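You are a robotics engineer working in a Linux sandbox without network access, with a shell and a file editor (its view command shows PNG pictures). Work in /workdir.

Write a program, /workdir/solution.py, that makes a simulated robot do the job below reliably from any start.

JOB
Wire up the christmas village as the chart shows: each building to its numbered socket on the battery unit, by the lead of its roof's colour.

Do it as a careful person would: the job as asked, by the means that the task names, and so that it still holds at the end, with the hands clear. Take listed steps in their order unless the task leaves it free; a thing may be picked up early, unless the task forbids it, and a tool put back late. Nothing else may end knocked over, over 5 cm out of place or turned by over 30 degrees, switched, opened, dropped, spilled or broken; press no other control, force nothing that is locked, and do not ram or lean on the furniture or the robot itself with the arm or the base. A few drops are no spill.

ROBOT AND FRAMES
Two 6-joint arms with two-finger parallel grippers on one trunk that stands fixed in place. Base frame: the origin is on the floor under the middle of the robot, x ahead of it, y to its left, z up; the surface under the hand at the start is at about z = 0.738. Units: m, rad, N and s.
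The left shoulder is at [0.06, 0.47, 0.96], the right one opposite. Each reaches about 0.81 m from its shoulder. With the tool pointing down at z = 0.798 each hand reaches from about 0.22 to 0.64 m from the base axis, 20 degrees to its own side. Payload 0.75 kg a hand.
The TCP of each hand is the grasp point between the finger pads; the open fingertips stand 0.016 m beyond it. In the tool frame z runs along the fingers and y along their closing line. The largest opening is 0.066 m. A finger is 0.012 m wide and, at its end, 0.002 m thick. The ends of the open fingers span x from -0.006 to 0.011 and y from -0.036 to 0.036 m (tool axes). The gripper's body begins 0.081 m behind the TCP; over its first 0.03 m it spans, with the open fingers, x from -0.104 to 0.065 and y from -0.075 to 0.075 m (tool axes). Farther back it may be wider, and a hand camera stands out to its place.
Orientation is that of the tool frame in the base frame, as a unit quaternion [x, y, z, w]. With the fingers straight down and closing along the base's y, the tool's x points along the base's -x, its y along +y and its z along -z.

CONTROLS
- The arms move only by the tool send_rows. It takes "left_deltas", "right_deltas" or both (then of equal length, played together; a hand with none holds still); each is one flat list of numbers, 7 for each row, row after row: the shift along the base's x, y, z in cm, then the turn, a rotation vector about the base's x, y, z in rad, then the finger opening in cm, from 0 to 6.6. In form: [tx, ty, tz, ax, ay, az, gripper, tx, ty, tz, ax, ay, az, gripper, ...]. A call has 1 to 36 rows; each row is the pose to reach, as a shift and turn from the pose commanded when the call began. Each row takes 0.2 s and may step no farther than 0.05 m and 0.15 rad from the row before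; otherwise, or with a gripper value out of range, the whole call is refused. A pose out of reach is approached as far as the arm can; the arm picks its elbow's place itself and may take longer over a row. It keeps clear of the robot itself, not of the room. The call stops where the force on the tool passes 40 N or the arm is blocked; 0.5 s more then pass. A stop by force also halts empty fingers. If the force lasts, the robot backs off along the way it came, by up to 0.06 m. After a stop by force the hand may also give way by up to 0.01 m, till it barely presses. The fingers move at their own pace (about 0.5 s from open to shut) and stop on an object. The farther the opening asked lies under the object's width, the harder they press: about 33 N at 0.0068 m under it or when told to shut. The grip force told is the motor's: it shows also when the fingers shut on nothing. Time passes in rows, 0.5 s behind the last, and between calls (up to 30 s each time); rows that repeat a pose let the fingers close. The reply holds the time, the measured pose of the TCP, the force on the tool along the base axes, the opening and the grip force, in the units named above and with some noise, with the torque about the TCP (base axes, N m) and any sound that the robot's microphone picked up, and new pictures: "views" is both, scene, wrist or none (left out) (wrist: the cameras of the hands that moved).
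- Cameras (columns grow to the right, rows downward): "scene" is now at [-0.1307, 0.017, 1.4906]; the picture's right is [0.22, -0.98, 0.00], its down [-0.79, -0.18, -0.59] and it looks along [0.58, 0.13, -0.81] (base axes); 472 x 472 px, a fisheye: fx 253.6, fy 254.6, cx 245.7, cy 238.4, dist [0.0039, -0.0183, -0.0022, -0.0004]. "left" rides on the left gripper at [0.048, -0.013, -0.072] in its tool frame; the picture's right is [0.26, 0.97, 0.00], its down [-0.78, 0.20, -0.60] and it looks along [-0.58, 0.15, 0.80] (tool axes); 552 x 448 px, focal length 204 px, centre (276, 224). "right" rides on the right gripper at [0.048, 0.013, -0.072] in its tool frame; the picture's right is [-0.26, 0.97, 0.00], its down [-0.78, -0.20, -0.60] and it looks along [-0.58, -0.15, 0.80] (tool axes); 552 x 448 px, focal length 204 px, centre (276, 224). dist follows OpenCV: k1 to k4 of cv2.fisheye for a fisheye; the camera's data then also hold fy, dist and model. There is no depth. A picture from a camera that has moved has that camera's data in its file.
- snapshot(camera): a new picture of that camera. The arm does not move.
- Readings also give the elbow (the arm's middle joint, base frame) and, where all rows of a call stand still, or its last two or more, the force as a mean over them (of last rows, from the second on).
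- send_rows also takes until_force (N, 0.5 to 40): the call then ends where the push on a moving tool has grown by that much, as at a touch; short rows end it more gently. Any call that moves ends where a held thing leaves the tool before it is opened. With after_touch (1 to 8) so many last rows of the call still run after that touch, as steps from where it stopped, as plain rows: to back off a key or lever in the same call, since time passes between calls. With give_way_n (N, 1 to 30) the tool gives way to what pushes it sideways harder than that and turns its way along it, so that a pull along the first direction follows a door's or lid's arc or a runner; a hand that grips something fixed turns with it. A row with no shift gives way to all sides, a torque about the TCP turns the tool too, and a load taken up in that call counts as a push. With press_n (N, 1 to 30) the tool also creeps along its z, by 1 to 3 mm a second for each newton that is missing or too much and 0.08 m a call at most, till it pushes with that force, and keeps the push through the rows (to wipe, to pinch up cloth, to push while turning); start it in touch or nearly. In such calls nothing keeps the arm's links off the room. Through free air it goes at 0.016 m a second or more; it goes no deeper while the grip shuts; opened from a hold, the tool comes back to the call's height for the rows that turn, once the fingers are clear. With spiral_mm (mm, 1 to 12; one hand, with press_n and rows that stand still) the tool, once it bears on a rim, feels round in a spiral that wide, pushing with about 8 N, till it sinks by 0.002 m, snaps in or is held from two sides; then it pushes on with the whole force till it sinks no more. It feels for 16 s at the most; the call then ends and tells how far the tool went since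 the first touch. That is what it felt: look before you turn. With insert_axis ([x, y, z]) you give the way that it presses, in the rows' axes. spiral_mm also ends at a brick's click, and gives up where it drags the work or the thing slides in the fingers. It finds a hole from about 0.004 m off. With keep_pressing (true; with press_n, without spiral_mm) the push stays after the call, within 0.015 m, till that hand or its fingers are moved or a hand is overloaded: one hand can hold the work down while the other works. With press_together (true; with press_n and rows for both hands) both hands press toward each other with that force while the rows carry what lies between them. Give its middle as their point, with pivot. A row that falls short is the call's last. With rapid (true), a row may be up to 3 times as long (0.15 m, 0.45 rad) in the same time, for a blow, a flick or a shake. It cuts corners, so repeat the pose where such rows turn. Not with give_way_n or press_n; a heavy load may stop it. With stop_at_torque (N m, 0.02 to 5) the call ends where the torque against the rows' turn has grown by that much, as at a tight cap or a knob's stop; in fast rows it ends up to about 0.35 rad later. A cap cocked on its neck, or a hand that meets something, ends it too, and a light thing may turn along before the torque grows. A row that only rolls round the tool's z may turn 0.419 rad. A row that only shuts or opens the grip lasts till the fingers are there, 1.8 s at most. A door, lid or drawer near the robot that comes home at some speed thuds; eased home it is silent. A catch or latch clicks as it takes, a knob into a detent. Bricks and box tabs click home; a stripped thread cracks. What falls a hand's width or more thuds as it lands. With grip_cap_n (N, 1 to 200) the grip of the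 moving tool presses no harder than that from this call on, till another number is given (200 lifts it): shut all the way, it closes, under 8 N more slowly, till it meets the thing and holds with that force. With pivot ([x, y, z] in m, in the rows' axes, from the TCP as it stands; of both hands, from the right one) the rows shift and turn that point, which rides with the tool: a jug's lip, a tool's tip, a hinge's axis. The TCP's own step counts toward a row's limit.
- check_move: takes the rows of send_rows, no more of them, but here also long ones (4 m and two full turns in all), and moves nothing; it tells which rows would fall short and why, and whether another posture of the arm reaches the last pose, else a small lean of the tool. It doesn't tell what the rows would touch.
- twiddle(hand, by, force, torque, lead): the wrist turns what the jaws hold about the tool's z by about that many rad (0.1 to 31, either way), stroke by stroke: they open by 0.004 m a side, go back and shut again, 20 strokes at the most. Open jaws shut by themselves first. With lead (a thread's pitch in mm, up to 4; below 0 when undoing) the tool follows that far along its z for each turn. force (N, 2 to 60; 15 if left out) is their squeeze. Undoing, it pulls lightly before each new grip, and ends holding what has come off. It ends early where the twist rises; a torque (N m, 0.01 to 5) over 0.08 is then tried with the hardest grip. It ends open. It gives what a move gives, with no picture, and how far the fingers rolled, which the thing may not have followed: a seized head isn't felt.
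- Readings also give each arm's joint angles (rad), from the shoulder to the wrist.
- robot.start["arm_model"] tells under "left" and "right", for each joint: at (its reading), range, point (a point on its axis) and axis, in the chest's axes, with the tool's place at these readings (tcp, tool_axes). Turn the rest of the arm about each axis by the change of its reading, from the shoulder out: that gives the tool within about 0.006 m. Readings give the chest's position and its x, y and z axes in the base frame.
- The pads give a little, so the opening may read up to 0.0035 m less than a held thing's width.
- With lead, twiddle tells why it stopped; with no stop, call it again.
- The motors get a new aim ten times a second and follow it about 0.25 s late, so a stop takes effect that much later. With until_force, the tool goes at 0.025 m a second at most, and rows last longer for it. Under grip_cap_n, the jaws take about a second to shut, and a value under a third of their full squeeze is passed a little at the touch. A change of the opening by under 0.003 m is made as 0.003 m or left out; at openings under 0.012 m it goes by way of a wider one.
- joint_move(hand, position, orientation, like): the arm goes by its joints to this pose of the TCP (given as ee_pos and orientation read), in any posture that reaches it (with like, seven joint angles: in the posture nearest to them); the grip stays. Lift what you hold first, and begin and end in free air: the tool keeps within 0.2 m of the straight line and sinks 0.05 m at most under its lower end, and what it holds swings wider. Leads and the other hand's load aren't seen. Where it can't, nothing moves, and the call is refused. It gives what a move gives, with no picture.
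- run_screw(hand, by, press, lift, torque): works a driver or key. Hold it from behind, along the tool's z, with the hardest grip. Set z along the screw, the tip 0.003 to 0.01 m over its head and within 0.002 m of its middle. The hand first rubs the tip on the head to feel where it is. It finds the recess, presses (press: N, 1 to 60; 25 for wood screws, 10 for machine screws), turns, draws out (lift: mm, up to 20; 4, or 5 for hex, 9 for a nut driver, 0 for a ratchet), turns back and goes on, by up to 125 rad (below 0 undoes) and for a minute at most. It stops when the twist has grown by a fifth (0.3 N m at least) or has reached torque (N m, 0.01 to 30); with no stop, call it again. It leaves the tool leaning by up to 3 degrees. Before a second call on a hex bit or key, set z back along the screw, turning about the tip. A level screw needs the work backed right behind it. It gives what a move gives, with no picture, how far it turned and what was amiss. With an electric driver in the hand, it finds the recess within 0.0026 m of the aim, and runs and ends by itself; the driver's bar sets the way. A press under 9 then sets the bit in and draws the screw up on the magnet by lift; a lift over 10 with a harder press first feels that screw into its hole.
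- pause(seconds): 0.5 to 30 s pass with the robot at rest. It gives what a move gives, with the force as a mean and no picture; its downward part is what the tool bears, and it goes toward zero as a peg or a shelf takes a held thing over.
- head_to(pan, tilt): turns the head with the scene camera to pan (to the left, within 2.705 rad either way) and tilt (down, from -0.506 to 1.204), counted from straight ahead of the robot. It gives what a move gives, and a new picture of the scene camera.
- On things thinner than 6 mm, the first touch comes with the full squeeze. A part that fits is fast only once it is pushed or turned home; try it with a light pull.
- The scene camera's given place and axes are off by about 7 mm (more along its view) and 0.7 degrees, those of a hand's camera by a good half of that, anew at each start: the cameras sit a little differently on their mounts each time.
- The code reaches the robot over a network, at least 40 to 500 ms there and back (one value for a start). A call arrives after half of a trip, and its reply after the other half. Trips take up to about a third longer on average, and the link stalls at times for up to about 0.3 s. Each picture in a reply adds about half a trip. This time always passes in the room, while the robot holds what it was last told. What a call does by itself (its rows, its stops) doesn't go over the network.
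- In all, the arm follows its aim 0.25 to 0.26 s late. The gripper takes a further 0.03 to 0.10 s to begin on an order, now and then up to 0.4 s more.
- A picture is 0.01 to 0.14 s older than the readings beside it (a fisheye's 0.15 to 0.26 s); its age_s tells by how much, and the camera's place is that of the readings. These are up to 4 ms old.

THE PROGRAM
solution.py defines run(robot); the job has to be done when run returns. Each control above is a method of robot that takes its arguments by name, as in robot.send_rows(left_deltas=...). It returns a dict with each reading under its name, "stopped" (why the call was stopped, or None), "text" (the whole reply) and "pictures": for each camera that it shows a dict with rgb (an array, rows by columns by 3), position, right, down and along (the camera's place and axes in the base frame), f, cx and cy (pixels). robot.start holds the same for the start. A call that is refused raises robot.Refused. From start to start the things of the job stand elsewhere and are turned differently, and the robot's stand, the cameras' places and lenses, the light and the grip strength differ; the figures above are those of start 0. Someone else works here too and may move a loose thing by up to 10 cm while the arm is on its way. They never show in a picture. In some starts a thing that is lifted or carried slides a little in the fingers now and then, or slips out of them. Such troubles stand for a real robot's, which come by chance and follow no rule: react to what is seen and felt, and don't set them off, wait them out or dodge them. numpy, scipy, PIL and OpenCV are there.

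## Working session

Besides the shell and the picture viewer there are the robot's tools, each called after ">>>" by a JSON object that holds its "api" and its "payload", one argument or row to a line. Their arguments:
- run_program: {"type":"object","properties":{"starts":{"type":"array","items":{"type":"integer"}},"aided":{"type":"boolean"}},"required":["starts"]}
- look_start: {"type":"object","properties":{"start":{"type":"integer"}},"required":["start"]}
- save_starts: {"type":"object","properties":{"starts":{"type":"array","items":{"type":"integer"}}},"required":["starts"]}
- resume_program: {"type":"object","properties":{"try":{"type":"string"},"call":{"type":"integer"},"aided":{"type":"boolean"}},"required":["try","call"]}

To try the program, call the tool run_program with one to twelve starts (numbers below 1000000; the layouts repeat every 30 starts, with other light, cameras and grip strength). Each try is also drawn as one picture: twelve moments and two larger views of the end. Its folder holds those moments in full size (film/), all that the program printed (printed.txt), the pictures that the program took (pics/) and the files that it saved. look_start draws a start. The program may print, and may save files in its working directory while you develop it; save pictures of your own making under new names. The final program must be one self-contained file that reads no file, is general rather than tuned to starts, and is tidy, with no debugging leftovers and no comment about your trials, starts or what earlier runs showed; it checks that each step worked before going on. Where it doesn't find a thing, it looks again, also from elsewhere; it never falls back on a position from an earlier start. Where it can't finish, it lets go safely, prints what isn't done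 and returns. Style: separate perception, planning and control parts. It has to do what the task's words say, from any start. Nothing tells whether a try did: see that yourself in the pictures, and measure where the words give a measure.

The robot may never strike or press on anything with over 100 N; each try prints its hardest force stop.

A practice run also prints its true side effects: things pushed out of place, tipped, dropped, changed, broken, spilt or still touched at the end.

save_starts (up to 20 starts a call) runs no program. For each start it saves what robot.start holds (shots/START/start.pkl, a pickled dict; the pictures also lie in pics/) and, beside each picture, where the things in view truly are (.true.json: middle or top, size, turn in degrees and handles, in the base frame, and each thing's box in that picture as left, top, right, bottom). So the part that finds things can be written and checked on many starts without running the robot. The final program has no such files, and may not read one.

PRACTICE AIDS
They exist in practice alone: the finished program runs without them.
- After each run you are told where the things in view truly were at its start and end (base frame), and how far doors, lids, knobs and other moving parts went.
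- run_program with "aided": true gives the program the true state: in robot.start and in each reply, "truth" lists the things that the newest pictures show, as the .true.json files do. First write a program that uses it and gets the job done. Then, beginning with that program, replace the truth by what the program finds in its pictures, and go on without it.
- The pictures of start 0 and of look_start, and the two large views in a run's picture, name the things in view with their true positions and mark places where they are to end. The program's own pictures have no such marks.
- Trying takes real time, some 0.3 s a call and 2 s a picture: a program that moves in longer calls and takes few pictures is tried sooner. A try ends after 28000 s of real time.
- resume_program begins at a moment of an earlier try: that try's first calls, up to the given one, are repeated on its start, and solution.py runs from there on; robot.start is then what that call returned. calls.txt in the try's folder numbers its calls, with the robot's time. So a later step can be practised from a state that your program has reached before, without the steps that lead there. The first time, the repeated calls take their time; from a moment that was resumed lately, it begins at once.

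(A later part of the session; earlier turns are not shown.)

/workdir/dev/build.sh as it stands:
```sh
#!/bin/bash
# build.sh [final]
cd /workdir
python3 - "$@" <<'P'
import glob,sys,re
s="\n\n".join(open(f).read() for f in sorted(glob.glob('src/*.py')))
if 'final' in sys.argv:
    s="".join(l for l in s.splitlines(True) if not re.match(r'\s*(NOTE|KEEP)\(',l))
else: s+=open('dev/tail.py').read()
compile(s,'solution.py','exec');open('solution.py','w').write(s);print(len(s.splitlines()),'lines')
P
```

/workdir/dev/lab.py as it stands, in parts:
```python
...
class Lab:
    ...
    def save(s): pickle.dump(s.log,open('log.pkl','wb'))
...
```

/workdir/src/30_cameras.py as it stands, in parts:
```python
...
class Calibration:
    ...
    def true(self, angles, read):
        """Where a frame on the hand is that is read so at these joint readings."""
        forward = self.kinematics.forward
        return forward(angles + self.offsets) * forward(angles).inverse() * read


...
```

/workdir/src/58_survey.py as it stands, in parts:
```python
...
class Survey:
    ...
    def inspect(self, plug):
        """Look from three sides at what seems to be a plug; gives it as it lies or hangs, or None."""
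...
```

```bash
cd /workdir; cp solution.py dev/final_049.py; cat > dev/sheet.py <<'P'
"""sheet.py RUN first last [step] : contact sheet of pics (indices into the sorted list)"""
import glob,sys
from PIL import Image,ImageDraw
r=sys.argv[1];fs=sorted(glob.glob(f'/workdir/runs/{r}/pics/*.png'),key=lambda f:int(f.split('/')[-1].split('_')[0]))
a,b=int(sys.argv[2]),int(sys.argv[3]) or None;cols=int(sys.argv[4]) if len(sys.argv)>4 else 8
fs=fs[a:b];w=1920//cols;h=w*3//4
M=Image.new('RGB',(1920,h*((len(fs)+cols-1)//cols)))
for i,f in enumerate(fs):
    im=Image.open(f).convert('RGB').crop((96,30,456,300)).resize((w,h),Image.LANCZOS)
    ImageDraw.Draw(im).text((3,3),f.split('/')[-1][:-4],fill=(255,255,0));M.paste(im,(i%cols*w,i//cols*h))
M.save('/workdir/dev/v/a.png')
P
python dev/sheet.py 050_start194 -48 0
```

```text
(no output)
```

View /workdir/dev/v/a.png

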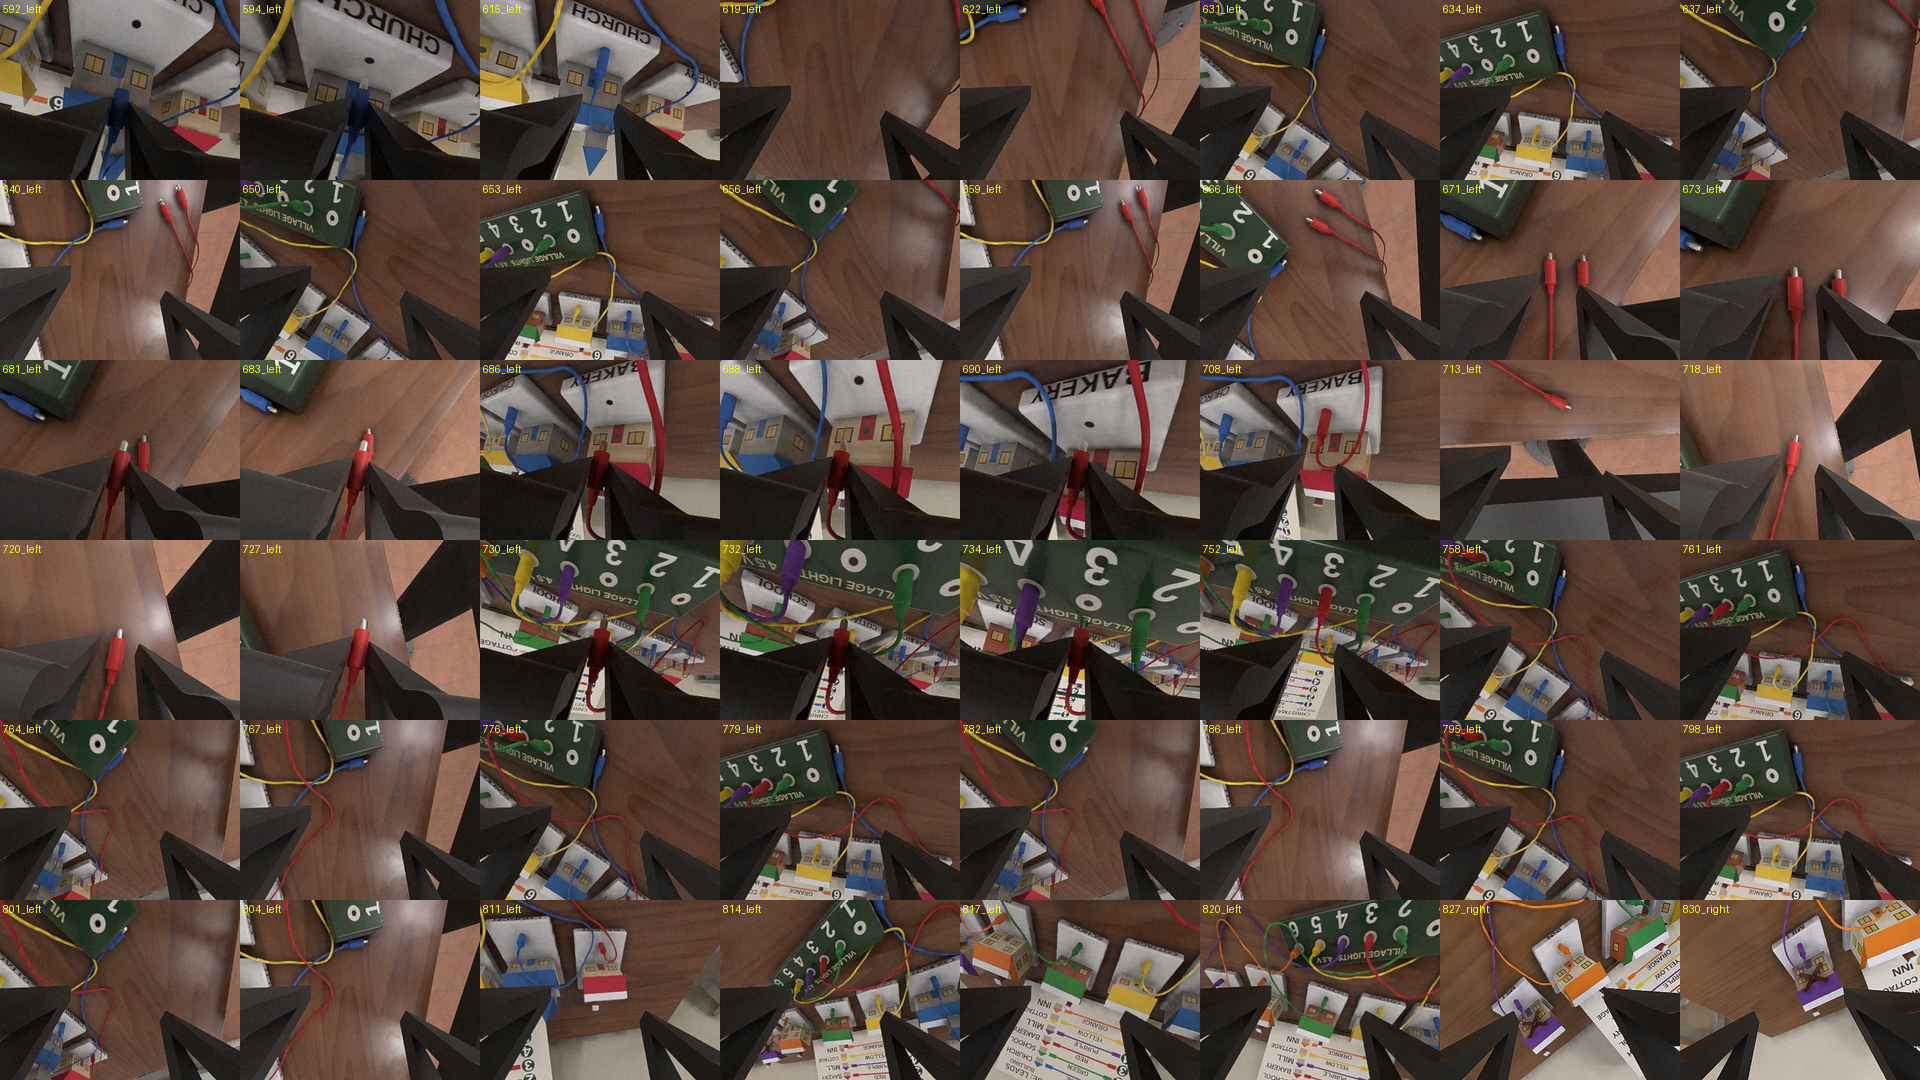

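```bash
cd /workdir; sed -n 1,170p src/42_grasps.py; cat dev/cramp.py
```

```text
# ----------------------------------------------------------------------------
# Planning: how to take a plug and how to put it in
# ----------------------------------------------------------------------------
# The fingers take a lying plug from behind, at a slant. Tipped by a right angle, the hand then
# holds it pin down, with the camera looking at pin and socket.

FINGERTIP = np.array([FINGER[0, 1], 0, FINGER[0, 0]])       # the edge that touches the table
DIPS = np.radians([48, 53, 57])
SKEWS = np.radians([0, 13, -13, 26, -26])
LEANS = np.radians([0, 18, -18])
RELEASE_OPENING = 0.024
JUST_OVER = 0.018                           # the height at which fingertips pass over a lying plug
TETHER = 0.36                               # how far from its seated end a lead's other plug may be laid

# The room for a move: clearance from obstacles, stretch of the arm, bend of the wrist, margin of the joints.
AMPLE, SCANT = np.array([0.01, 0.568, 0.45, 0.12]), np.array([0.001, MOST_STRETCH, LEAST_BEND, 0.06])
RISKS = np.array([4.5, 2.5, 1.6, 3.5])


@dataclass
class Grasp:
    """The fingers' slant below the level, and their turn against the plug, which shutting undoes."""
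    dip: float
    skew: float = 0.0
    sense: int = 1                          # -1 if they come from the pin's side
    lean: float = 0.0                       # to one side, about the plug's axis

    @property
    def opening(self):
        return 0.026 + 0.01 * abs(self.skew) - 0.014 * abs(self.lean)

    def held(self, colour):
        axis = np.array([np.sin(self.dip), 0, np.cos(self.dip)])
        return Plug(colour, FINGERTIP + PLUG_RADIUS * np.cross([0, 1, 0], axis) + 0.0005 * axis, self.sense * axis)

    def pose(self, plug, back=0.0, up=0.0):
        """So far behind and over a lying plug; leaning fingers come down at their lean till they are just over it."""
        along = self.sense * heading(yaw_of(plug.axis) + self.skew)
        leaning = turn(self.lean * along)
        axes = leaning @ frame_from(along * np.cos(self.dip) - UP * np.sin(self.dip), UP)
        raised = (min(up, JUST_OVER) + abs(self.lean) * self.opening / 2) * UP + max(up - JUST_OVER, 0) * leaning @ UP
        back *= self.sense * heading(yaw_of(plug.axis))
        return Pose(plug.middle - axes @ self.held(plug.colour).middle - back + raised, axes)

    def way(self, plug):
        return [self.pose(plug, 0.03, 0.055), self.pose(plug, 0, JUST_OVER), self.pose(plug)]


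PLUGGING_GRASPS = [Grasp(dip, skew) for dip, skew in product(DIPS, SKEWS)]
MOVING_GRASPS = [Grasp(*kind) for kind in product(np.radians([48, 66, 84]), SKEWS, (1, -1), LEANS)]


@dataclass
class Insertion:
    """The direction in which the fingers lean while they put a plug in."""
    azimuth: float

    def pose(self, held, hole, back=0.0, up=0.0):
        """With the pin's tip so far before and over the hole."""
        along = heading(self.azimuth)
        axes = frame_from(-UP, along) @ frame_from(held.axis, UP).T
        return Pose(hole - back * along + up * UP - axes @ held.tip, axes)

    def way(self, held, hole):
        return [self.pose(held, hole, 0.04, 0.06), self.pose(held, hole, 0, 0.045),
                self.pose(held, hole, 0, BODY_HALF - PLUG_HALF)]


@dataclass
class Option:
    """A grasp or an insertion, the posture in which it begins, and how poor a choice it is."""
    move: object
    posture: np.ndarray
    cost: float


class PlugPlanner(Planner):
    def __init__(self, arm, village):
        super().__init__(arm, village)
        self.tried, self.failed = [], []    # postures in which moves of this attempt, and of failed ones, began

    def rated(self, move, way, opening, blocks, cost, tightest=1.0):
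        """The options for going along these poses in free space."""
        stretch = max(self.kinematics.stretch(pose) for pose in way)
        if stretch > WRIST_REACH - 0.003 or not all(map(self.in_front, way)):
            return []
        first = self.kinematics.postures(way[0])[0]
        path = [self.kinematics.nearest(pose, first) for pose in way]
        room = np.array([AMPLE[0], stretch, min(q[4] for q in path), min(map(self.margin, path))])
        if ((AMPLE - room) / (AMPLE - SCANT)).max() < tightest:
            room[0] = min(self.clearance(q, opening, blocks) for q in path)
        tightness = np.maximum((AMPLE - room) / (AMPLE - SCANT), 0)
        risk = tightness @ RISKS + 2 * sum(effort(first, q) < 0.2 for q in self.failed)
        return [Option(move, first, cost + risk)] if tightness.max() < tightest else []

    def obstacles(self, place, give):
        """The obstacles, with the top at this place lowered, as the fingertips are meant to come near it."""
        top = self.village.flat_under(place).top
        return [replace(block, top=top - give) if block.top == top and block.covers(place) else block
                for block in self.village.blocks()]

    def round_plug(self, plug):
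        return self.obstacles(plug.middle, 0.01) + [other.block() for other in self.village.loose if other.score > SURE
                                                    and np.linalg.norm(other.middle - plug.middle) > 0.01]

    def grasps(self, plug, grasps, squeeze=0.0):
        blocks = [block.shrunk(squeeze) for block in self.round_plug(plug)]
        return [option for grasp in grasps for option in self.rated(
            grasp, grasp.way(plug), grasp.opening, blocks, 5 * abs(grasp.skew) + 12 * abs(grasp.lean) + 2000 * squeeze)]

    def moving_grasps(self, plug, if_need_be):
        """The grasps that will do for moving a plug; if need be, a finger slides down a wall that it lies against."""
        options = self.grasps(plug, MOVING_GRASPS)
        if if_need_be and not options:
            return self.grasps(plug, [grasp for grasp in MOVING_GRASPS if grasp.lean], 0.006)
        return options

    def can_slide(self, plug, grasp, back):
        """Whether the fingers can go along the table between a plug and so far behind it."""
        way = [grasp.pose(plug, share * back, 0.003) for share in (1, 0.5)]
        return bool(self.rated(grasp, way, grasp.opening, self.round_plug(plug), 0))

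    def run_up(self, plug, grasp, cords):
        """How far behind a plug the fingers should land, to slide under the cords that cross it."""
        return next((back for back in np.arange(0, 0.05, 0.004) if not np.any(abs(cords + back + 0.003) < 0.011)
                     and self.can_slide(plug, grasp, back)), 0.0)

    def insertions(self, held, socket, tightest=1.0):
        blocks = self.obstacles(socket.p, 0.004)
        insertions = [Insertion(socket.yaw + aside) for aside in np.radians(np.arange(-88, 89, 4))]
        return [option for insertion in insertions for option in self.rated(
            insertion, insertion.way(held, socket.p), RELEASE_OPENING, blocks,
            (insertion.azimuth - socket.yaw)**2, tightest)]

    def grasps_for(self, plug, socket):
        """The grasps after which this arm can put the plug into the socket, at the cost of both."""
        grasps = self.grasps(plug, PLUGGING_GRASPS)
        after = {dip: self.insertions(Grasp(dip).held(plug.colour), socket) for dip in {g.move.dip for g in grasps}}
        return [replace(grasp, cost=grasp.cost + 8 * (grasp.move.dip - DIPS[0])
                        + min(cost_from(grasp.posture, option) for option in after[grasp.move.dip]))
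                for grasp in grasps if after[grasp.move.dip]]

    def difficulty(self, end):
        """The cost of this arm's best insertion at an end; infinite if it has none."""
        socket = self.village.socket(end)
        return min((option.cost for dip in DIPS[::2]
                    for option in self.insertions(Grasp(dip).held(end.colour), socket)), default=np.inf)

    def free_places(self, origin):
        """Where on the table a plug may be laid that was taken at origin, each with its cost, cheapest first."""
        village = self.village
        places = np.array([[village.unit.p[0] + x, village.unit.p[1] + y, village.table + PLUG_RADIUS]
                           for x, y in product(np.arange(-0.14, 0.09, 0.02), np.arange(-0.34, 0.35, 0.02))])
        others = village.blocks()[1:] + [plug.block() for plug in village.loose if plug.score]
        anchors = [village.socket(end).p for end in village.seated if end.colour == origin.colour]
        places = places[np.all([block.distance(places) > 0.032 for block in others]
                               + [np.linalg.norm(places - anchor, axis=1) < TETHER for anchor in anchors], 0)]
        own = replace(origin.block(), x=(-0.09, 0.03)).covers(village.cords, 0.01)
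        crowded = (np.linalg.norm(places[:, None] - village.cords[~own], axis=-1) < 0.024).sum(1)
        costs = np.polyval([120, 15, 0], np.linalg.norm(places - origin.middle, axis=1)) + 3 * ramp(crowded, 1, 6)
        return [(places[i], costs[i]) for i in np.argsort(costs)]

    def laying(self, origin, grasp, taker):
        """How to lay the held plug near its origin, best so that the other planner's arm (or this) can take it."""
        root, best = origin.middle - 0.12 * origin.axis, (np.inf, None, None)
        for place, toil in self.free_places(origin):
            for bend in np.radians(sorted(range(-160, 181, 20), key=abs)):
                if toil + 1.5 * abs(bend) + 1 > best[0]:
                    break
                plug, sprung = (Plug(origin.colour, place, heading(yaw_of(place - root) + share * bend), 1.0)
from S import *
import types
def planners(R,k):
    rob=types.SimpleNamespace(start=R.log[0][2]);v=k['village'];v.seated=set(v.seated);P={}
    for h in SIDE:
        a=Arm(rob,h);a.calibration.values=k['cal'][h];P[h]=PlugPlanner(a,v)
    return P,v
if __name__=='__main__':
    R=Run('047_start105');k=[k for k in R.of('inspect') if k['call']==379][0];P,v=planners(R,k)
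    plug=v.lying(Plug('orange',np.array([.5036,-.2469,.7564]),unit(np.array([-.7246,-.6767,0])),.8));print(v.unit.to_local(plug.middle)*1e3)
    p=P['right'];B=p.round_plug(plug)
    for op in (None,.018,.01):
      for sk in (26,40):
        res=[]
        for g in [Grasp(*x) for x in product(np.radians([48,66,84]),np.radians([0,sk,-sk]),(1,-1),LEANS)]:
            way=g.way(plug)
            if max(p.kinematics.stretch(w) for w in way)>MOST_STRETCH: continue
            q0=p.kinematics.postures(way[0])[0];path=[p.kinematics.nearest(w,q0) for w in way]
            if min(q[4] for q in path)<LEAST_BEND or min(map(p.margin,path))<.06: continue
            res.append((round(1e3*min(p.clearance(q,op or g.opening,B) for q in path),1),*np.degrees([g.dip,g.skew,g.lean]).round().tolist(),g.sense))
        print(op,sk,np.array(sorted(res)[::-1][:3]).tolist())
```

```bash
cd /workdir; cat src/20_model.py src/50_control.py; cat dev/resume.py dev/tail.py
```

```text
# ----------------------------------------------------------------------------
# Models of the hand and of the things
# ----------------------------------------------------------------------------

TABLE_GUESS = 0.74                          # only to begin the search for the true height
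SOCKETS = 6
SOCKET_PITCH = 0.04
RING_RADIUS, HOLE_RADIUS = 0.0092, 0.0035
DIGIT_OFFSET = -0.029                       # from a socket toward the unit's front
UNIT_HEIGHT, BASE_HEIGHT, HOUSE_HEIGHT, CHART_HEIGHT = 0.036, 0.018, 0.16, 0.3
CHART_SLOPE = np.radians(55)
PLUG_RADIUS, BODY_HALF, PLUG_HALF = 0.006, 0.013, 0.023     # pin and cord sleeve end at PLUG_HALF
HALF_SEATED = 0.019                         # the height of a plug's middle over its socket before it snaps home
COLOURS = {"red": (0.95, 0.29, 0.28), "orange": (1.1, 0.65, 0.35), "yellow": (1.15, 1.08, 0.48),
           "green": (0.4, 0.74, 0.42), "blue": (0.38, 0.57, 0.94), "purple": (0.62, 0.4, 0.78)}   # shares of white
WIDE_OPEN = 0.066

# Cross-sections in the tool frame: z, x from, x to, y from, y to (fingers: y from the pad).
FINGER = np.array([[0.0155, -0.0015, 0.0085, 0, 0.002], [-0.042, -0.0135, 0.022, 0, 0.023],
                   [-0.055, -0.016, 0.030, 0, 0.027], [-0.081, -0.010, 0.024, 0, 0.027]])
HAND_PARTS = [[[-0.081, -0.030, 0.035, -0.075, 0.075], [-0.115, -0.030, 0.035, -0.075, 0.075]],
              [[-0.095, -0.103, -0.030, -0.022, 0.022], [-0.135, -0.118, -0.030, -0.022, 0.022]],
              [[-0.070, 0.040, 0.056, -0.028, 0.028], [-0.082, 0.035, 0.067, -0.028, 0.028],
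               [-0.100, 0.035, 0.060, -0.028, 0.028]],
              [[-0.115, -0.050, 0.035, -0.035, 0.035], [-0.235, -0.055, 0.035, -0.035, 0.035]]]
CAMERA_BACK = np.array([0.06, 0, -0.1])


def finger_sections(opening, side):
    return np.c_[FINGER[:, :3], side * (FINGER[:, 3:] + opening / 2)]


def outline_points(sections, step):
    """Points all over the skin of a body that is given by rectangular cross-sections."""
    def spread(a, b):
        return np.linspace(a, b, 2 + int(np.max(np.abs(b - a)) / step))

    sections, points = np.array(sections), []
    for near, far in zip(sections, sections[1:]):
        for z, x0, x1, y0, y1 in spread(near, far):
            points += [(x, y, z) for x in spread(x0, x1) for y in spread(y0, y1)
                       if x in (x0, x1) or y in (y0, y1) or z == sections[0, 0]]
    return np.array(points)


@lru_cache(maxsize=None)
def hand_points(opening):
    fingers = [outline_points(finger_sections(opening, side), 0.008) for side in (1, -1)]
    return np.vstack(fingers + [outline_points(part, 0.018) for part in HAND_PARTS])


@dataclass
class Block:
    """An upright obstacle: its extent along x and y of a level frame, and its top's height."""
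    frame: Pose
    x: tuple
    y: tuple
    top: float

    def beside(self, points):
        local = self.frame.to_local(points)[..., :2]
        return np.maximum([self.x[0], self.y[0]] - local, local - [self.x[1], self.y[1]])

    def shrunk(self, by):
        return replace(self, x=(self.x[0] + by, self.x[1] - by), y=(self.y[0] + by, self.y[1] - by))

    def covers(self, points, margin=0.0):
        return self.beside(points).max(-1) < margin

    def distance(self, points):
        gaps = np.concatenate([self.beside(points), points[..., 2:] - self.top], -1)
        return np.linalg.norm(np.maximum(gaps, 0), axis=-1) + np.minimum(gaps.max(-1), 0)


def socket_places():
    """The sockets in the battery unit's frame (x to its back, y to its left), number 1 first."""
    return np.outer((SOCKETS - 1) / 2 - np.arange(SOCKETS), [0, SOCKET_PITCH, 0])


@dataclass(eq=False)
class Plug:
    colour: str
    middle: np.ndarray
    axis: np.ndarray                                # toward the pin
    score: float = 0.0
    seen_from: np.ndarray = field(default=None, repr=False)

    def carried(self, frame):
        """The plug in the outer frame, where it is given in this one."""
        return Plug(self.colour, frame.to_world(self.middle), frame.R @ self.axis, self.score)

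    @property
    def tip(self):
        return self.middle + PLUG_HALF * self.axis

    def block(self):
        return Block(Pose.level(self.middle, yaw_of(self.axis)), (-0.02, 0.02), (-0.004, 0.004), self.middle[2] + 0.004)


@dataclass(frozen=True)
class End:
    """One of the twelve connections to make."""
    colour: str
    at_unit: bool

    def __str__(self):
        return f"{self.colour} lead at the {'battery unit' if self.at_unit else 'building'}"


@dataclass
class Village:
    """What is known of the things on the table."""
    table: float = TABLE_GUESS
    unit: Pose = None                               # on top, in the middle of the row of sockets
    face: np.ndarray = None                         # the markings on the unit's top
    buildings: dict = field(default_factory=dict)   # by colour: at the socket, x toward the house
    chart: list = None                              # the colour for each of the unit's sockets
    loose: list = field(default_factory=list)       # plugs, as they were last seen lying
    cords: np.ndarray = field(default_factory=lambda: np.zeros((0, 3)))    # places at which cords were last seen
    seated: set = field(default_factory=set)        # ends
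    unsnapped: set = field(default_factory=set)     # those of them that were not heard to go home

    def socket(self, end):
        if end.at_unit:
            return self.unit * Pose(socket_places()[self.chart.index(end.colour)])
        return self.buildings[end.colour]

    def side(self, colour):
        """1 for the buildings in the left half of the row, -1 for the others."""
        return 1 if self.buildings[colour].p[1] > np.median([frame.p[1] for frame in self.buildings.values()]) else -1

    def plugs(self, colour, least=0.0):
        """The two likeliest loose plugs of a colour, as far as they have this score."""
        return sorted((plug for plug in self.loose if plug.colour == colour and plug.score >= least),
                      key=lambda plug: -plug.score)[:2]

    def flats(self):
        """What a plug can lie on."""
        return [Block(self.unit, (-1, 1), (-1, 1), self.table),
                Block(self.unit, (-0.044, 0.036), (-0.125, 0.125), self.table + UNIT_HEIGHT),
                *(Block(frame, (-0.022, 0.102), (-0.05, 0.05), self.table + BASE_HEIGHT)
                  for frame in self.buildings.values())]

    def flat_under(self, place):
        return max((flat for flat in self.flats() if flat.covers(place)), key=lambda flat: flat.top)

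    def lying(self, plug):
        """The plug set level on what is under it, or None if it hangs or leans."""
        height = self.flat_under(plug.middle).top + PLUG_RADIUS
        if plug.middle[2] > height + 0.007 or abs(plug.axis[2]) > 0.3:
            return None
        return Plug(plug.colour, np.r_[plug.middle[:2], height], heading(yaw_of(plug.axis)), plug.score)

    def uprights(self):
        """The houses, the seated plugs and the chart."""
        row = Pose([np.median([frame.p[0] for frame in self.buildings.values()]), 0, 0])
        sockets = [self.socket(end) for end in self.seated]
        width = (-PLUG_RADIUS, PLUG_RADIUS)
        return [*(Block(frame, (0.03, 0.102), (-0.046, 0.046), self.table + HOUSE_HEIGHT)
                  for frame in self.buildings.values()),
                *(Block(socket, width, width, socket.p[2] + BODY_HALF + PLUG_HALF) for socket in sockets),
                Block(row, (0.15, 1), (-1, 1), self.table + CHART_HEIGHT)]

    def blocks(self):
        """All obstacles; until the buildings are found, generous steps over where they may be."""
        if self.buildings:
            return self.flats() + self.uprights()
        ahead = Pose([self.unit.p[0] if self.unit else 0.4, 0, 0])
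        return [Block(ahead, (-1, 1), (-1, 1), self.table + 0.07),
                Block(ahead, (0.06, 1), (-1, 1), self.table + HOUSE_HEIGHT + 0.01),
                Block(ahead, (0.22, 1), (-1, 1), self.table + CHART_HEIGHT)]
# ----------------------------------------------------------------------------
# Control: one arm
# ----------------------------------------------------------------------------

class Setback(Exception):
    """A step did not work out; the job may try it another way."""


# By how much a joint's aim has to lead it: against the weight (per metre of lever), and against friction.
SAG = np.array([0, 0.041, 0.032, 0.075, 0.065, 0])
FRICTION = np.array([0.0045, -0.001, 0.007, 0.002, 0.001, 0.005])
LOAD_FRICTION = np.array([0, 0.028, 0, 0.02, 0.01, 0])
COMPLIANCE = np.array([0.009, 0.0042, 0.0044, 0.014, 0.0125, 0.09])     # and against a torque, per N m
CIRCLING = (0.6, 1, 1, 1, 1, 1, 1, 0.8, 0.6, 0.3)
ROW_SHIFT, ROW_TURN, ROWS_PER_CALL = 0.048, 0.145, 36


class Arm:
    """Moves one arm through true postures, and keeps track of what its motors aim at."""

    def __init__(self, robot, hand):
        self.robot, self.hand = robot, hand
        self.kinematics = Kinematics(hand, robot.start["arm_model"][hand], robot.start["chest position"])
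        self.calibration = Calibration(self.kinematics)
        self.snapped = False
        self.note(robot.start)
        picture = robot.start["pictures"][hand]
        self.lens, self.nominal_mount = Lens(picture), self.read.inverse() * camera_pose(picture)
        self.opening = WIDE_OPEN
        self.aim, self.aim_known = self.read, True

    def note(self, reply):
        self.reply = reply
        self.snapped |= "snap" in str(reply.get("heard"))
        self.angles = np.array(self.reading("joint angles"))[JOINTS]
        self.read = Pose(self.reading("ee_pos"), Rotation.from_quat(self.reading("orientation")).as_matrix())

    def reading(self, name):
        return self.reply[f"{self.hand}_{name}"]

    @property
    def posture(self):
        return self.angles + self.calibration.offsets

    @property
    def pose(self):
        return self.calibration.true(self.angles, self.read)

    @property
    def mount(self):
        return self.nominal_mount * self.calibration.mount

    def free_pixels(self, opening):
        return self.lens.free_of_fingers(self.mount, opening)

    def look(self):
        picture = self.robot.snapshot(camera=self.hand)["pictures"][self.hand]
        return View(picture, self.calibration, self.angles, self.free_pixels(self.reading("grip_width")))

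    def lag(self, angles):
        """The lead that holds each joint, and how much more it takes to move it."""
        tool = self.kinematics.forward(angles)
        levers = self.kinematics.jacobian(angles, tool.p - 0.1 * tool.R[:, 2])[2]
        return SAG * levers, FRICTION + LOAD_FRICTION * abs(levers)

    def strain(self, force):
        """The lead of each joint that makes the fingertips push with this force."""
        return COMPLIANCE * (force @ self.kinematics.jacobian(self.angles, self.read.to_world(FINGERTIP)))

    def send(self, aims):
        """Play aims for the motors, split into rows and calls of allowed length."""
        rows = []
        for a, b in zip([self.aim] + aims, aims):
            steps = 1 + int(max(np.linalg.norm(b.p - a.p) / ROW_SHIFT,
                                np.linalg.norm(rotvec_of(b.R @ a.R.T)) / ROW_TURN))
            rows += [a.toward(b, (i + 1) / steps) for i in range(steps)]
        for first in range(0, len(rows), ROWS_PER_CALL):
            part = rows[first:first + ROWS_PER_CALL]
            deltas = [[*100 * (row.p - self.aim.p), *rotvec_of(row.R @ self.aim.R.T), 100 * self.opening]
                      for row in part]
            self.note(self.robot.send_rows(**{f"{self.hand}_deltas": np.round(deltas, 6).ravel().tolist()}))
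            self.aim = part[-1]
            self.check_arrival()

    def check_arrival(self):
        trouble = self.reply["stopped"] or next((key for key in self.reply if "out of reach" in key), None)
        if trouble:
            NOTE("TROUBLE", trouble, self.reading("contact_force"))
            self.aim, self.aim_known = self.kinematics.forward(self.angles + self.lag(self.angles)[0]), False
            raise Setback(f"the {self.hand} arm did not arrive: {trouble}")

    def leading(self, angles, direction):
        sag, friction = self.lag(angles)
        return angles + sag + 0.8 * friction * np.sign(direction)

    def swing(self, angles):
        """Let the robot find its own way by the joints: only so can the wrist bend to its other side."""
        aim = self.kinematics.forward(angles)
        try:
            self.note(self.robot.joint_move(hand=self.hand, position=aim.p.tolist(),
                                            orientation=Rotation.from_matrix(aim.R).as_quat().tolist(),
                                            like=np.insert(angles, 2, 0).tolist()))
        except self.robot.Refused as refusal:
            raise Setback(f"the {self.hand} arm can't go there: {refusal}") from None
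        self.aim, self.aim_known = aim, True
        self.check_arrival()

    def travel(self, path):
        """Go with even joint motion from one posture to the next."""
        stops = [self.angles] + [posture - self.calibration.offsets for posture in path]
        aims = []
        for a, b in zip(stops, stops[1:]):
            if min(abs(a[4]), b[4] * np.sign(a[4])) < LEAST_BEND / 2:
                self.send(aims)
                self.swing(self.leading(b, b - a))
                aims = []
            else:
                aims += [self.kinematics.forward(self.leading(angles, b - a))
                         for angles in np.linspace(a, b, 2 + int(effort(a, b) / 0.16))[1:]]
        self.send(aims)
        if not self.aim_known:
            self.swing(self.leading(stops[-1], stops[-1] - self.angles))
        self.note(self.robot.pause(seconds=0.5))

    def glide(self, goal, pace=0.012):
        """Go straight to a pose near by, at so many metres a row."""
        start, nearest = self.pose, self.kinematics.nearest
        swing = np.linalg.norm(rotvec_of(goal.R @ start.R.T))
        count = 1 + int(max(np.linalg.norm(goal.p - start.p) / pace, swing / 0.07))
        path = [nearest(start.toward(goal, k / count), self.posture) for k in range(count + 1)]
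        if any(q is None for q in path):
            raise Setback(f"it is out of the {self.hand} arm's reach")
        aimed, (sag, friction) = nearest(self.aim, self.angles), self.lag(self.angles)
        lead = np.zeros(6) if aimed is None else np.clip(aimed - self.angles - sag, -1.3 * friction, 1.3 * friction)
        moving, aims = np.ptp(path, axis=0) > 0.0006, []
        for before, q in zip(path, path[1:]):
            angles = self.angles + q - path[0]
            (sag, friction), direction = self.lag(angles), np.sign(q - before)
            lead = np.where(moving, direction * np.maximum(friction, direction * lead), lead)
            aims.append(self.kinematics.forward(angles + sag + lead))
        self.send(aims + aims[-1:] * 2)
        NOTE("  glide", np.round((goal.p - start.p) * 1e3, 1), np.round((self.pose.p - goal.p) * 1e3, 1), self.reading("mean force"), self.reply.get("heard") or "")

    def bear(self, push, circle=0.0, aside=0.0):
        """Bear down with so many newtons, and with a force aside; a circling aim makes friction let go."""
        (sag, friction), strain = self.lag(self.angles), self.strain(aside - push * UP)
        eased = self.angles + sag + friction * np.sign(np.round(strain / 0.004))
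        share = next((share for share in np.arange(1, 0, -0.05)
                      if self.kinematics.margin(eased + share * strain) > 0.005), 0)
        aim = self.kinematics.forward(eased + share * strain)
        self.send([aim.shifted(circle * share * heading(step * np.pi / 3))
                   for step, share in enumerate(CIRCLING) if circle] + [aim] * 3)

    def touch_down(self, goal, within):
        """Lower the hand to about a pose, in small steps, till it rests lightly on something."""
        self.glide(goal.shifted(within * UP), 0.005)
        for _ in range(3 + int(2 * within / 0.003)):
            height = self.pose.p[2]
            self.glide(Pose(np.r_[goal.p[:2], height - 0.003], goal.R), 0.002)
            if self.reading("mean force")[2] > 4.5 or height - self.pose.p[2] < 0.001:
                height = self.pose.p[2]
                give = self.kinematics.jacobian(self.angles, self.read.p)[2] @ self.strain(UP)
                self.bear(0.0055 / give)
                if height - self.pose.p[2] < 0.0023:
                    return
        raise Setback(f"the {self.hand} hand felt nothing under it")

    def grip(self, opening):
        self.opening = opening
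        self.send([self.aim] * 3)

    def holds_plug(self):
        return self.opening == 0 and abs(self.reading("grip_width") - 0.0108) < 0.002
"""resume.py RUN CALL 'code': build a solution.py that restores the state at that call and runs the code (job, village, hands, survey, k=last kept)"""
from S import *
import base64,zlib
R=Run(sys.argv[1]);call=int(sys.argv[2]);raw=pickle.load(open(R.name+'/log.pkl','rb'))[1]
ks=[k for k in raw if k['call']<=call];k=ks[-1];k0=R.of('leads')[0];cal={x:R.cal(x,k0) for x in SIDE};v0=k0['village']
for h in SIDE: cal[h].white=np.median([s.white for q in R.of('houses') if q['hand']==h and q['call']<k0['call'] for v in [R.view(q,cal)] for s in find_buildings(v,np.r_[v0.unit.p[0]+.15,v.camera.p[1],v0.table+BASE_HEIGHT],.15,.3) if np.linalg.norm(s.frame.p-v.camera.p)<.45],0)
face=np.median([unit_face(R.view(c,cal),v0.unit) for c in R.of('cal')],0).astype(np.float16)
held=[q for q in ks if q['kind']=='held']
s0={a:b for a,b in R.log[0][2].items() if a not in('truth','text','pictures')};s0['pictures']={h:dict(p,rgb=np.zeros_like(p['rgb'])) for h,p in R.log[0][2]['pictures'].items()}
op={h:next((kw[h+'_deltas'][-1]/100 for n,kw,r in R.log[call::-1] if h+'_deltas' in kw),.066) for h in SIDE}
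st=dict(k=k,white={h:cal[h].white for h in SIDE},face=face,held=held[-1] if held else None,s0=s0,now={a:b for a,b in R.reply(call).items() if a not in('pictures','text')},aim=R.log[call+1][2]['_aim'],op=op)
os.system('./build.sh')
open('/workdir/solution.py','a').write(f'''
import base64, zlib
def _revive(x):
    if isinstance(x,dict):
        d={{k:_revive(v) for k,v in x.items() if k!='__class__'}}
        if '__class__' in x:
            o=object.__new__(globals()[x['__class__']]);o.__dict__.update(d);return o
        return d
    return type(x)(_revive(v) for v in x) if isinstance(x,(list,tuple)) else x
def _run(robot):
    st=_revive(pickle.loads(zlib.decompress(base64.b64decode("{base64.b64encode(zlib.compress(pickle.dumps(st))).decode()}"))))
    robot.start=st['s0'];_LOG[0]=('start',{{}},st['s0']);job=Job(robot);k=st['k'];village,hands,survey=job.village,job.hands,job.survey
    village.__dict__.update(vars(k['village']));village.seated=set(village.seated);village.unsnapped=set(village.unsnapped);village.face=st['face'].astype(float)
    for h,hand in hands.items():
        a=hand.arm;a.note(st['now']);a.snapped=False;a.calibration.values=k['cal'][h];a.calibration.white=st['white'][h];a.aim=Pose(*st['aim'][h]);a.opening=st['op'][h]
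        hand.parked=effort(a.posture,hand.planner.rest_posture())<.15
        if a.holds_plug(): hand.held=st['held']['held'];hand.grasp=Grasp(np.arctan2(*abs(hand.held.axis[[0,2]])),0,int(np.sign(hand.held.axis[2])));hand.origin=Plug(hand.held.colour,village.unit.p+[-.05,SIDE[h]*.2,-.03],heading(-SIDE[h]*1.57));busy=hand
'''+''.join('    '+l+'\n' for l in sys.argv[3].split('\n')))


# ---- development wrapper ----
import pickle, time, traceback
np.set_printoptions(linewidth=200, suppress=True, precision=4)
cv2.setNumThreads(1)
_LOG, _KEPT, _OUT = [], [], open("notes.txt", "w")
_JOB = []


def NOTE(*a):
    r = _LOG[-1][2]
    print(f"[{len(_LOG) - 1} {r.get('time_s')}]", *a, file=_OUT, flush=True)


def KEEP(kind, view=None, **more):
    job = _JOB[0]
    hand = [h for h, a in job.arms.items() if view is not None and a.calibration is view.calibration]
    _KEPT.append(dict(kind=kind, call=len(_LOG) - 1, hand=hand[0] if hand else "scene",
                      cal={h: a.calibration.values.copy() for h, a in job.arms.items()}, village=_plain(job.village), **_plain(more)))


def _plain(x):
    if isinstance(x, dict):
    if isinstance(x, set):
    if isinstance(x, (list, tuple)):
        return type(x)(_plain(v) for v in x)
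    if type(x).__name__ in ("View", "Arm", "Patch"):
        return None
    if hasattr(x, "__dict__") and not isinstance(x, np.ndarray):
        return {"__class__": type(x).__name__, **_plain(vars(x))}
    return x


class _Spy:
    def __init__(self, robot):
        self._robot, self.start, self.Refused = robot, robot.start, robot.Refused
        _LOG.append(("start", {}, robot.start))

    def __getattr__(self, name):
        def call(**k):
            r = getattr(self._robot, name)(**k)
            _LOG.append((name, k, r))
            if _JOB:
                r["_aim"] = {h: (a.aim.p, a.aim.R) for h, a in _JOB[0].arms.items()}
            return r
        return call


_run, _init = run, Job.__init__


def _spy_init(self, robot):
    _init(self, robot)
    _JOB.append(self)


Job.__init__ = _spy_init
Setback.__init__ = lambda self, text: (NOTE("raised", text), Exception.__init__(self, text))[1]


def run(robot):
    t0, c0 = time.time(), time.process_time()
    try:
        _run(_Spy(robot))
    except Exception:
        NOTE("CRASH", traceback.format_exc())
        print("CRASH", traceback.format_exc()[-120:])
    finally:
        NOTE("real", round(time.time() - t0), "cpu", round(time.process_time() - c0))
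        pickle.dump((_LOG, _KEPT), open("log.pkl", "wb"))


import json
_RNG = np.random.default_rng()


def _json(**k):
    return json.dumps(k)


def _tilt(hand):
    r = hand.arm.reply
    return [(t["tilt"], *np.round((t["centre"] - hand.village.buildings[hand.held.colour].p) * 1e3).tolist()) if hand.arm.pose.p[0] > hand.village.unit.p[0] + .05 else t["tilt"] for t in r.get("truth") or [] if hand.held and t["name"] == hand.held.colour + " plug" and np.linalg.norm(t["centre"] - hand.arm.pose.p) < .04]
```

```bash
cd /workdir; sed -n 1,75p src/40_planning.py
```

```text
# ----------------------------------------------------------------------------
# Planning: postures, routes and places to look from
# ----------------------------------------------------------------------------

JOINT_MARGIN = 0.1
MOST_STRETCH = 0.596
LEAST_BEND = 0.25                           # rows can't follow a wrist that is nearly straight
FOREARM_RADIUS = 0.045
OVER_CORDS = 0.145                          # the height at which a held plug passes over arched cords
ARCH = 0.09                                 # how far from its plug such an arch may stand
GAZE = unit([0.0, -0.62, 1.0])              # in the camera's frame, into the part free of fingers


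class Planner:
    """Chooses one arm's motions among the known obstacles. Postures are true joint angles."""

    def __init__(self, arm, village):
        self.arm, self.village, self.kinematics = arm, village, arm.kinematics
        shoulder = Pose(self.kinematics.shoulder)
        self.body = [Block(shoulder, (-1, 0.123), (-2, 2), shoulder.p[2] - 0.128),      # the plate under the arms
                     Block(shoulder, (-0.1, 0.1), (-0.11, 0.11), shoulder.p[2] + 0.04)]

    def margin(self, q):
        return self.kinematics.margin(q - self.arm.calibration.offsets)

    def postures(self, pose, any_bend=False):
        return [q for q in self.kinematics.postures(pose) if self.margin(q) > JOINT_MARGIN
                and (any_bend or q[4] > LEAST_BEND) and self.kinematics.stretch(pose) < MOST_STRETCH]

    def clearance(self, q, opening, blocks):
        """The least distance of the hand and the forearm from the obstacles."""
        tool, _, places = self.kinematics.chain(q)
        hand, forearm = tool.to_world(hand_points(opening)), np.linspace(places[2], places[3], 10)
        points = np.vstack([hand, forearm])
        radii = np.r_[np.zeros(len(hand)), np.full(len(forearm), FOREARM_RADIUS)]
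        lowest = (points[:, 2] - radii).min()
        read = self.kinematics.forward(q - self.arm.calibration.offsets).to_world(hand_points(opening))
        return min([(block.distance(points) - radii).min() for block in blocks if block.top > lowest - 0.05]
                   + [2 * block.distance(read).min() for block in self.body] + [0.05])

    def legs(self, start, goal, stray, depth=4):
        """Postures between which even joint motion keeps the TCP near the straight line."""
        forward = self.kinematics.forward
        middle = (forward(start).p + forward(goal).p) / 2
        off = forward((start + goal) / 2).p - middle
        if depth == 0 or (np.linalg.norm(off) < stray and off[2] > -0.03):
            return [goal]
        halfway = self.kinematics.placed(middle, (start + goal)[3:] / 2)
        return self.legs(start, halfway, stray, depth - 1) + self.legs(halfway, goal, stray, depth - 1)

    def hemmed_in(self):
        """Whether the camera hangs under the hand where the cord of a seated plug may arch."""
        tool, sockets = self.arm.pose, map(self.village.socket, self.village.seated)
        camera = tool.to_world(CAMERA_BACK)
        return tool.R[2, 0] < 0 and any(np.hypot(*(socket.p - camera)[:2]) < ARCH for socket in sockets)

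    def way_up(self):
        """The poses by which the camera rises ahead of arched cords, which it would hook on going back."""
        tool = self.arm.pose
        ahead = np.clip(MOST_STRETCH + 0.004 - self.kinematics.stretch(tool), 0, 0.012) * heading(yaw_of(tool.R[:, 2]))
        return [tool.shifted(min(up / 0.02, 1) * ahead + up * UP) for up in (0.012, 0.02, 0.032, 0.044, 0.056)]

    def route(self, goal, held):
        """A clear way from the present posture; with a plug in the hand it keeps near the straight line."""
        start, blocks, opening = self.arm.posture, self.village.blocks(), self.arm.opening
        stray, room = (0.03, 0.04) if held else (0.1, 0.03)
        ends = [(self.kinematics.forward(q).p, q[3:]) for q in (start, goal)]
        wanted = min(room, *(self.clearance(q, opening, blocks) - 0.003 for q in (start, goal)))
        lowest = self.village.table + OVER_CORDS
        level = max(lowest, *(place[2] for place, _ in ends))
        heights = [lowest, *(level + np.array([0.01, 0.04, 0.08, 0.13, 0.2])), 0]
        best = (-np.inf, None)
        for height, share in product(heights, (1, 0.3)):
            stops = [start, *(self.kinematics.placed(np.r_[place[:2], height], wrist)
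                              for place, wrist in ends if height > place[2] + 0.01), goal]
```

```bash
cd /workdir/dev; python - <<'P'
from ed import *
f='42_grasps.py'
import inspect;print(inspect.getsource(sub))
P
head -30 S.py; python - <<'P'
import json,glob
for f in sorted(glob.glob('/workdir/shots/*/pics/*.true.json'))[:12]:
    d=json.load(open(f))
    for t in (d if isinstance(d,list) else d.get('things',[])):
        if 'battery' in str(t.get('name')) or 'inn' in str(t.get('name')): print(t)
    break
P
```

```text
def sub(f,old,new,n=1):
    f='/workdir/'+(f if '.' in f else 'src/'+f+'.py');s=open(f).read();assert s.count(old)>=1,(f,old);assert n!=1 or s.count(old)==1,('many',f,old);open(f,'w').write(s.replace(old,new))

"""load src/*.py as one namespace"""
import glob,pickle,json,time,sys,os
for _f in sorted(glob.glob('/workdir/src/*.py')): exec(compile(open(_f).read(),_f,'exec'))
np.set_printoptions(linewidth=200,suppress=True,precision=2)
def show(ims,cols,name='a'):
    ims=[np.clip(i if i.ndim==3 else np.dstack([i]*3),0,255).astype(np.uint8) for i in ims]
    H=max(i.shape[0] for i in ims)+2;W=max(i.shape[1] for i in ims)+2;M=np.zeros((-(-len(ims)//cols)*H,cols*W,3),np.uint8)
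    for k,i in enumerate(ims): M[k//cols*H:k//cols*H+i.shape[0],k%cols*W:k%cols*W+i.shape[1]]=i
    cv2.imwrite(f'/workdir/dev/v/{name}.png',M[...,::-1])
def label(im,t,c=(0,255,255)):
    im=np.ascontiguousarray(np.clip(im,0,255).astype(np.uint8));cv2.putText(im,str(t),(3,13),0,.45,c,1,cv2.LINE_AA);return im
def revive(x):
    if isinstance(x,dict):
        d={k:revive(v) for k,v in x.items() if k!='__class__'}
        if '__class__' in x:
            o=object.__new__(globals()[x['__class__']]);o.__dict__.update(d);return o
        return d
    if isinstance(x,(list,tuple)): return type(x)(revive(v) for v in x)
    return x
class Run:
    def __init__(s,name):
        if not os.path.isdir(name): name=sorted(glob.glob(f'/workdir/runs/{name}'))[-1]
        s.name=name;s.log,s.kept=pickle.load(open(name+'/log.pkl','rb'));s.kept=[revive(k) for k in s.kept];s0=s.log[0][2]
        s.kin={h:Kinematics(h,s0['arm_model'][h],s0['chest position']) for h in SIDE}
        s.mount={h:s.rpose(s0,h).inverse()*camera_pose(s0['pictures'][h]) for h in SIDE}
    def rpose(s,r,h): return Pose(r[h+'_ee_pos'],Rotation.from_quat(r[h+'_orientation']).as_matrix())
    def reply(s,i):
        while 'left_ee_pos' not in s.log[i][2]: i-=1
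        return s.log[i][2]
    def cal(s,h,k=None):
```

```bash
cd /workdir/dev; ./build.sh
```

```text
2315 lines
```

>>> {"api": "run_program", "payload": {
  "starts": [194]
}}

```text
start 194: the program ran to its end; ended at 1307 s after 799 calls; force stops 0; side effects: none; picture: runs/051_start194/film.png
truly, at the start (base frame, m): red lead middle [0.217, 0.283, 0.707]; red plug middle [0.296, 0.158, 0.742], turned -138.0 degrees; red plug middle [0.324, 0.183, 0.742], turned -136.0 degrees; blue lead middle [0.41, 0.427, 0.739]; blue plug middle [0.401, 0.282, 0.742], turned -176.0 degrees; blue plug middle [0.439, 0.288, 0.742], turned -170.0 degrees; yellow lead middle [0.46, 0.423, 0.739]; yellow plug middle [0.475, 0.28, 0.742], turned -175.0 degrees; yellow plug middle [0.51, 0.288, 0.742], turned -165.0 degrees; green lead middle [0.294, -0.154, 0.738]; green plug middle [0.294, -0.01, 0.742], turned -7.0 degrees; green plug middle [0.331, -0.015, 0.742], turned -7.0 degrees; orange lead middle [0.483, -0.27, 0.739]; orange plug middle [0.422, -0.143, 0.742], turned 15.0 degrees; orange plug middle [0.456, -0.126, 0.742], turned 15.0 degrees; purple lead middle [0.512, -0.256, 0.739]
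truly, at the end (base frame, m): red lead middle [0.517, 0.297, 0.778]; red plug middle [0.457, 0.104, 0.786], turned 107.0 degrees; blue lead middle [0.563, 0.331, 0.772]; yellow lead middle [0.525, 0.175, 0.779]; yellow plug middle [0.483, 0.029, 0.786], turned 63.0 degrees; yellow plug middle [0.595, 0.182, 0.768], turned 89.0 degrees; green lead middle [0.515, 0.022, 0.814]; green plug middle [0.604, 0.052, 0.768], turned 72.0 degrees; orange lead middle [0.542, -0.133, 0.782]; orange plug middle [0.496, -0.009, 0.786], turned 133.0 degrees; orange plug middle [0.596, -0.111, 0.768], turned 82.0 degrees; purple lead middle [0.531, -0.132, 0.773]; purple plug middle [0.47, 0.067, 0.786], turned 113.0 degrees
Not done: the blue lead at the battery unit (the plug or its socket is out of reach).
11 of 12 plugs are home in their sockets.
```

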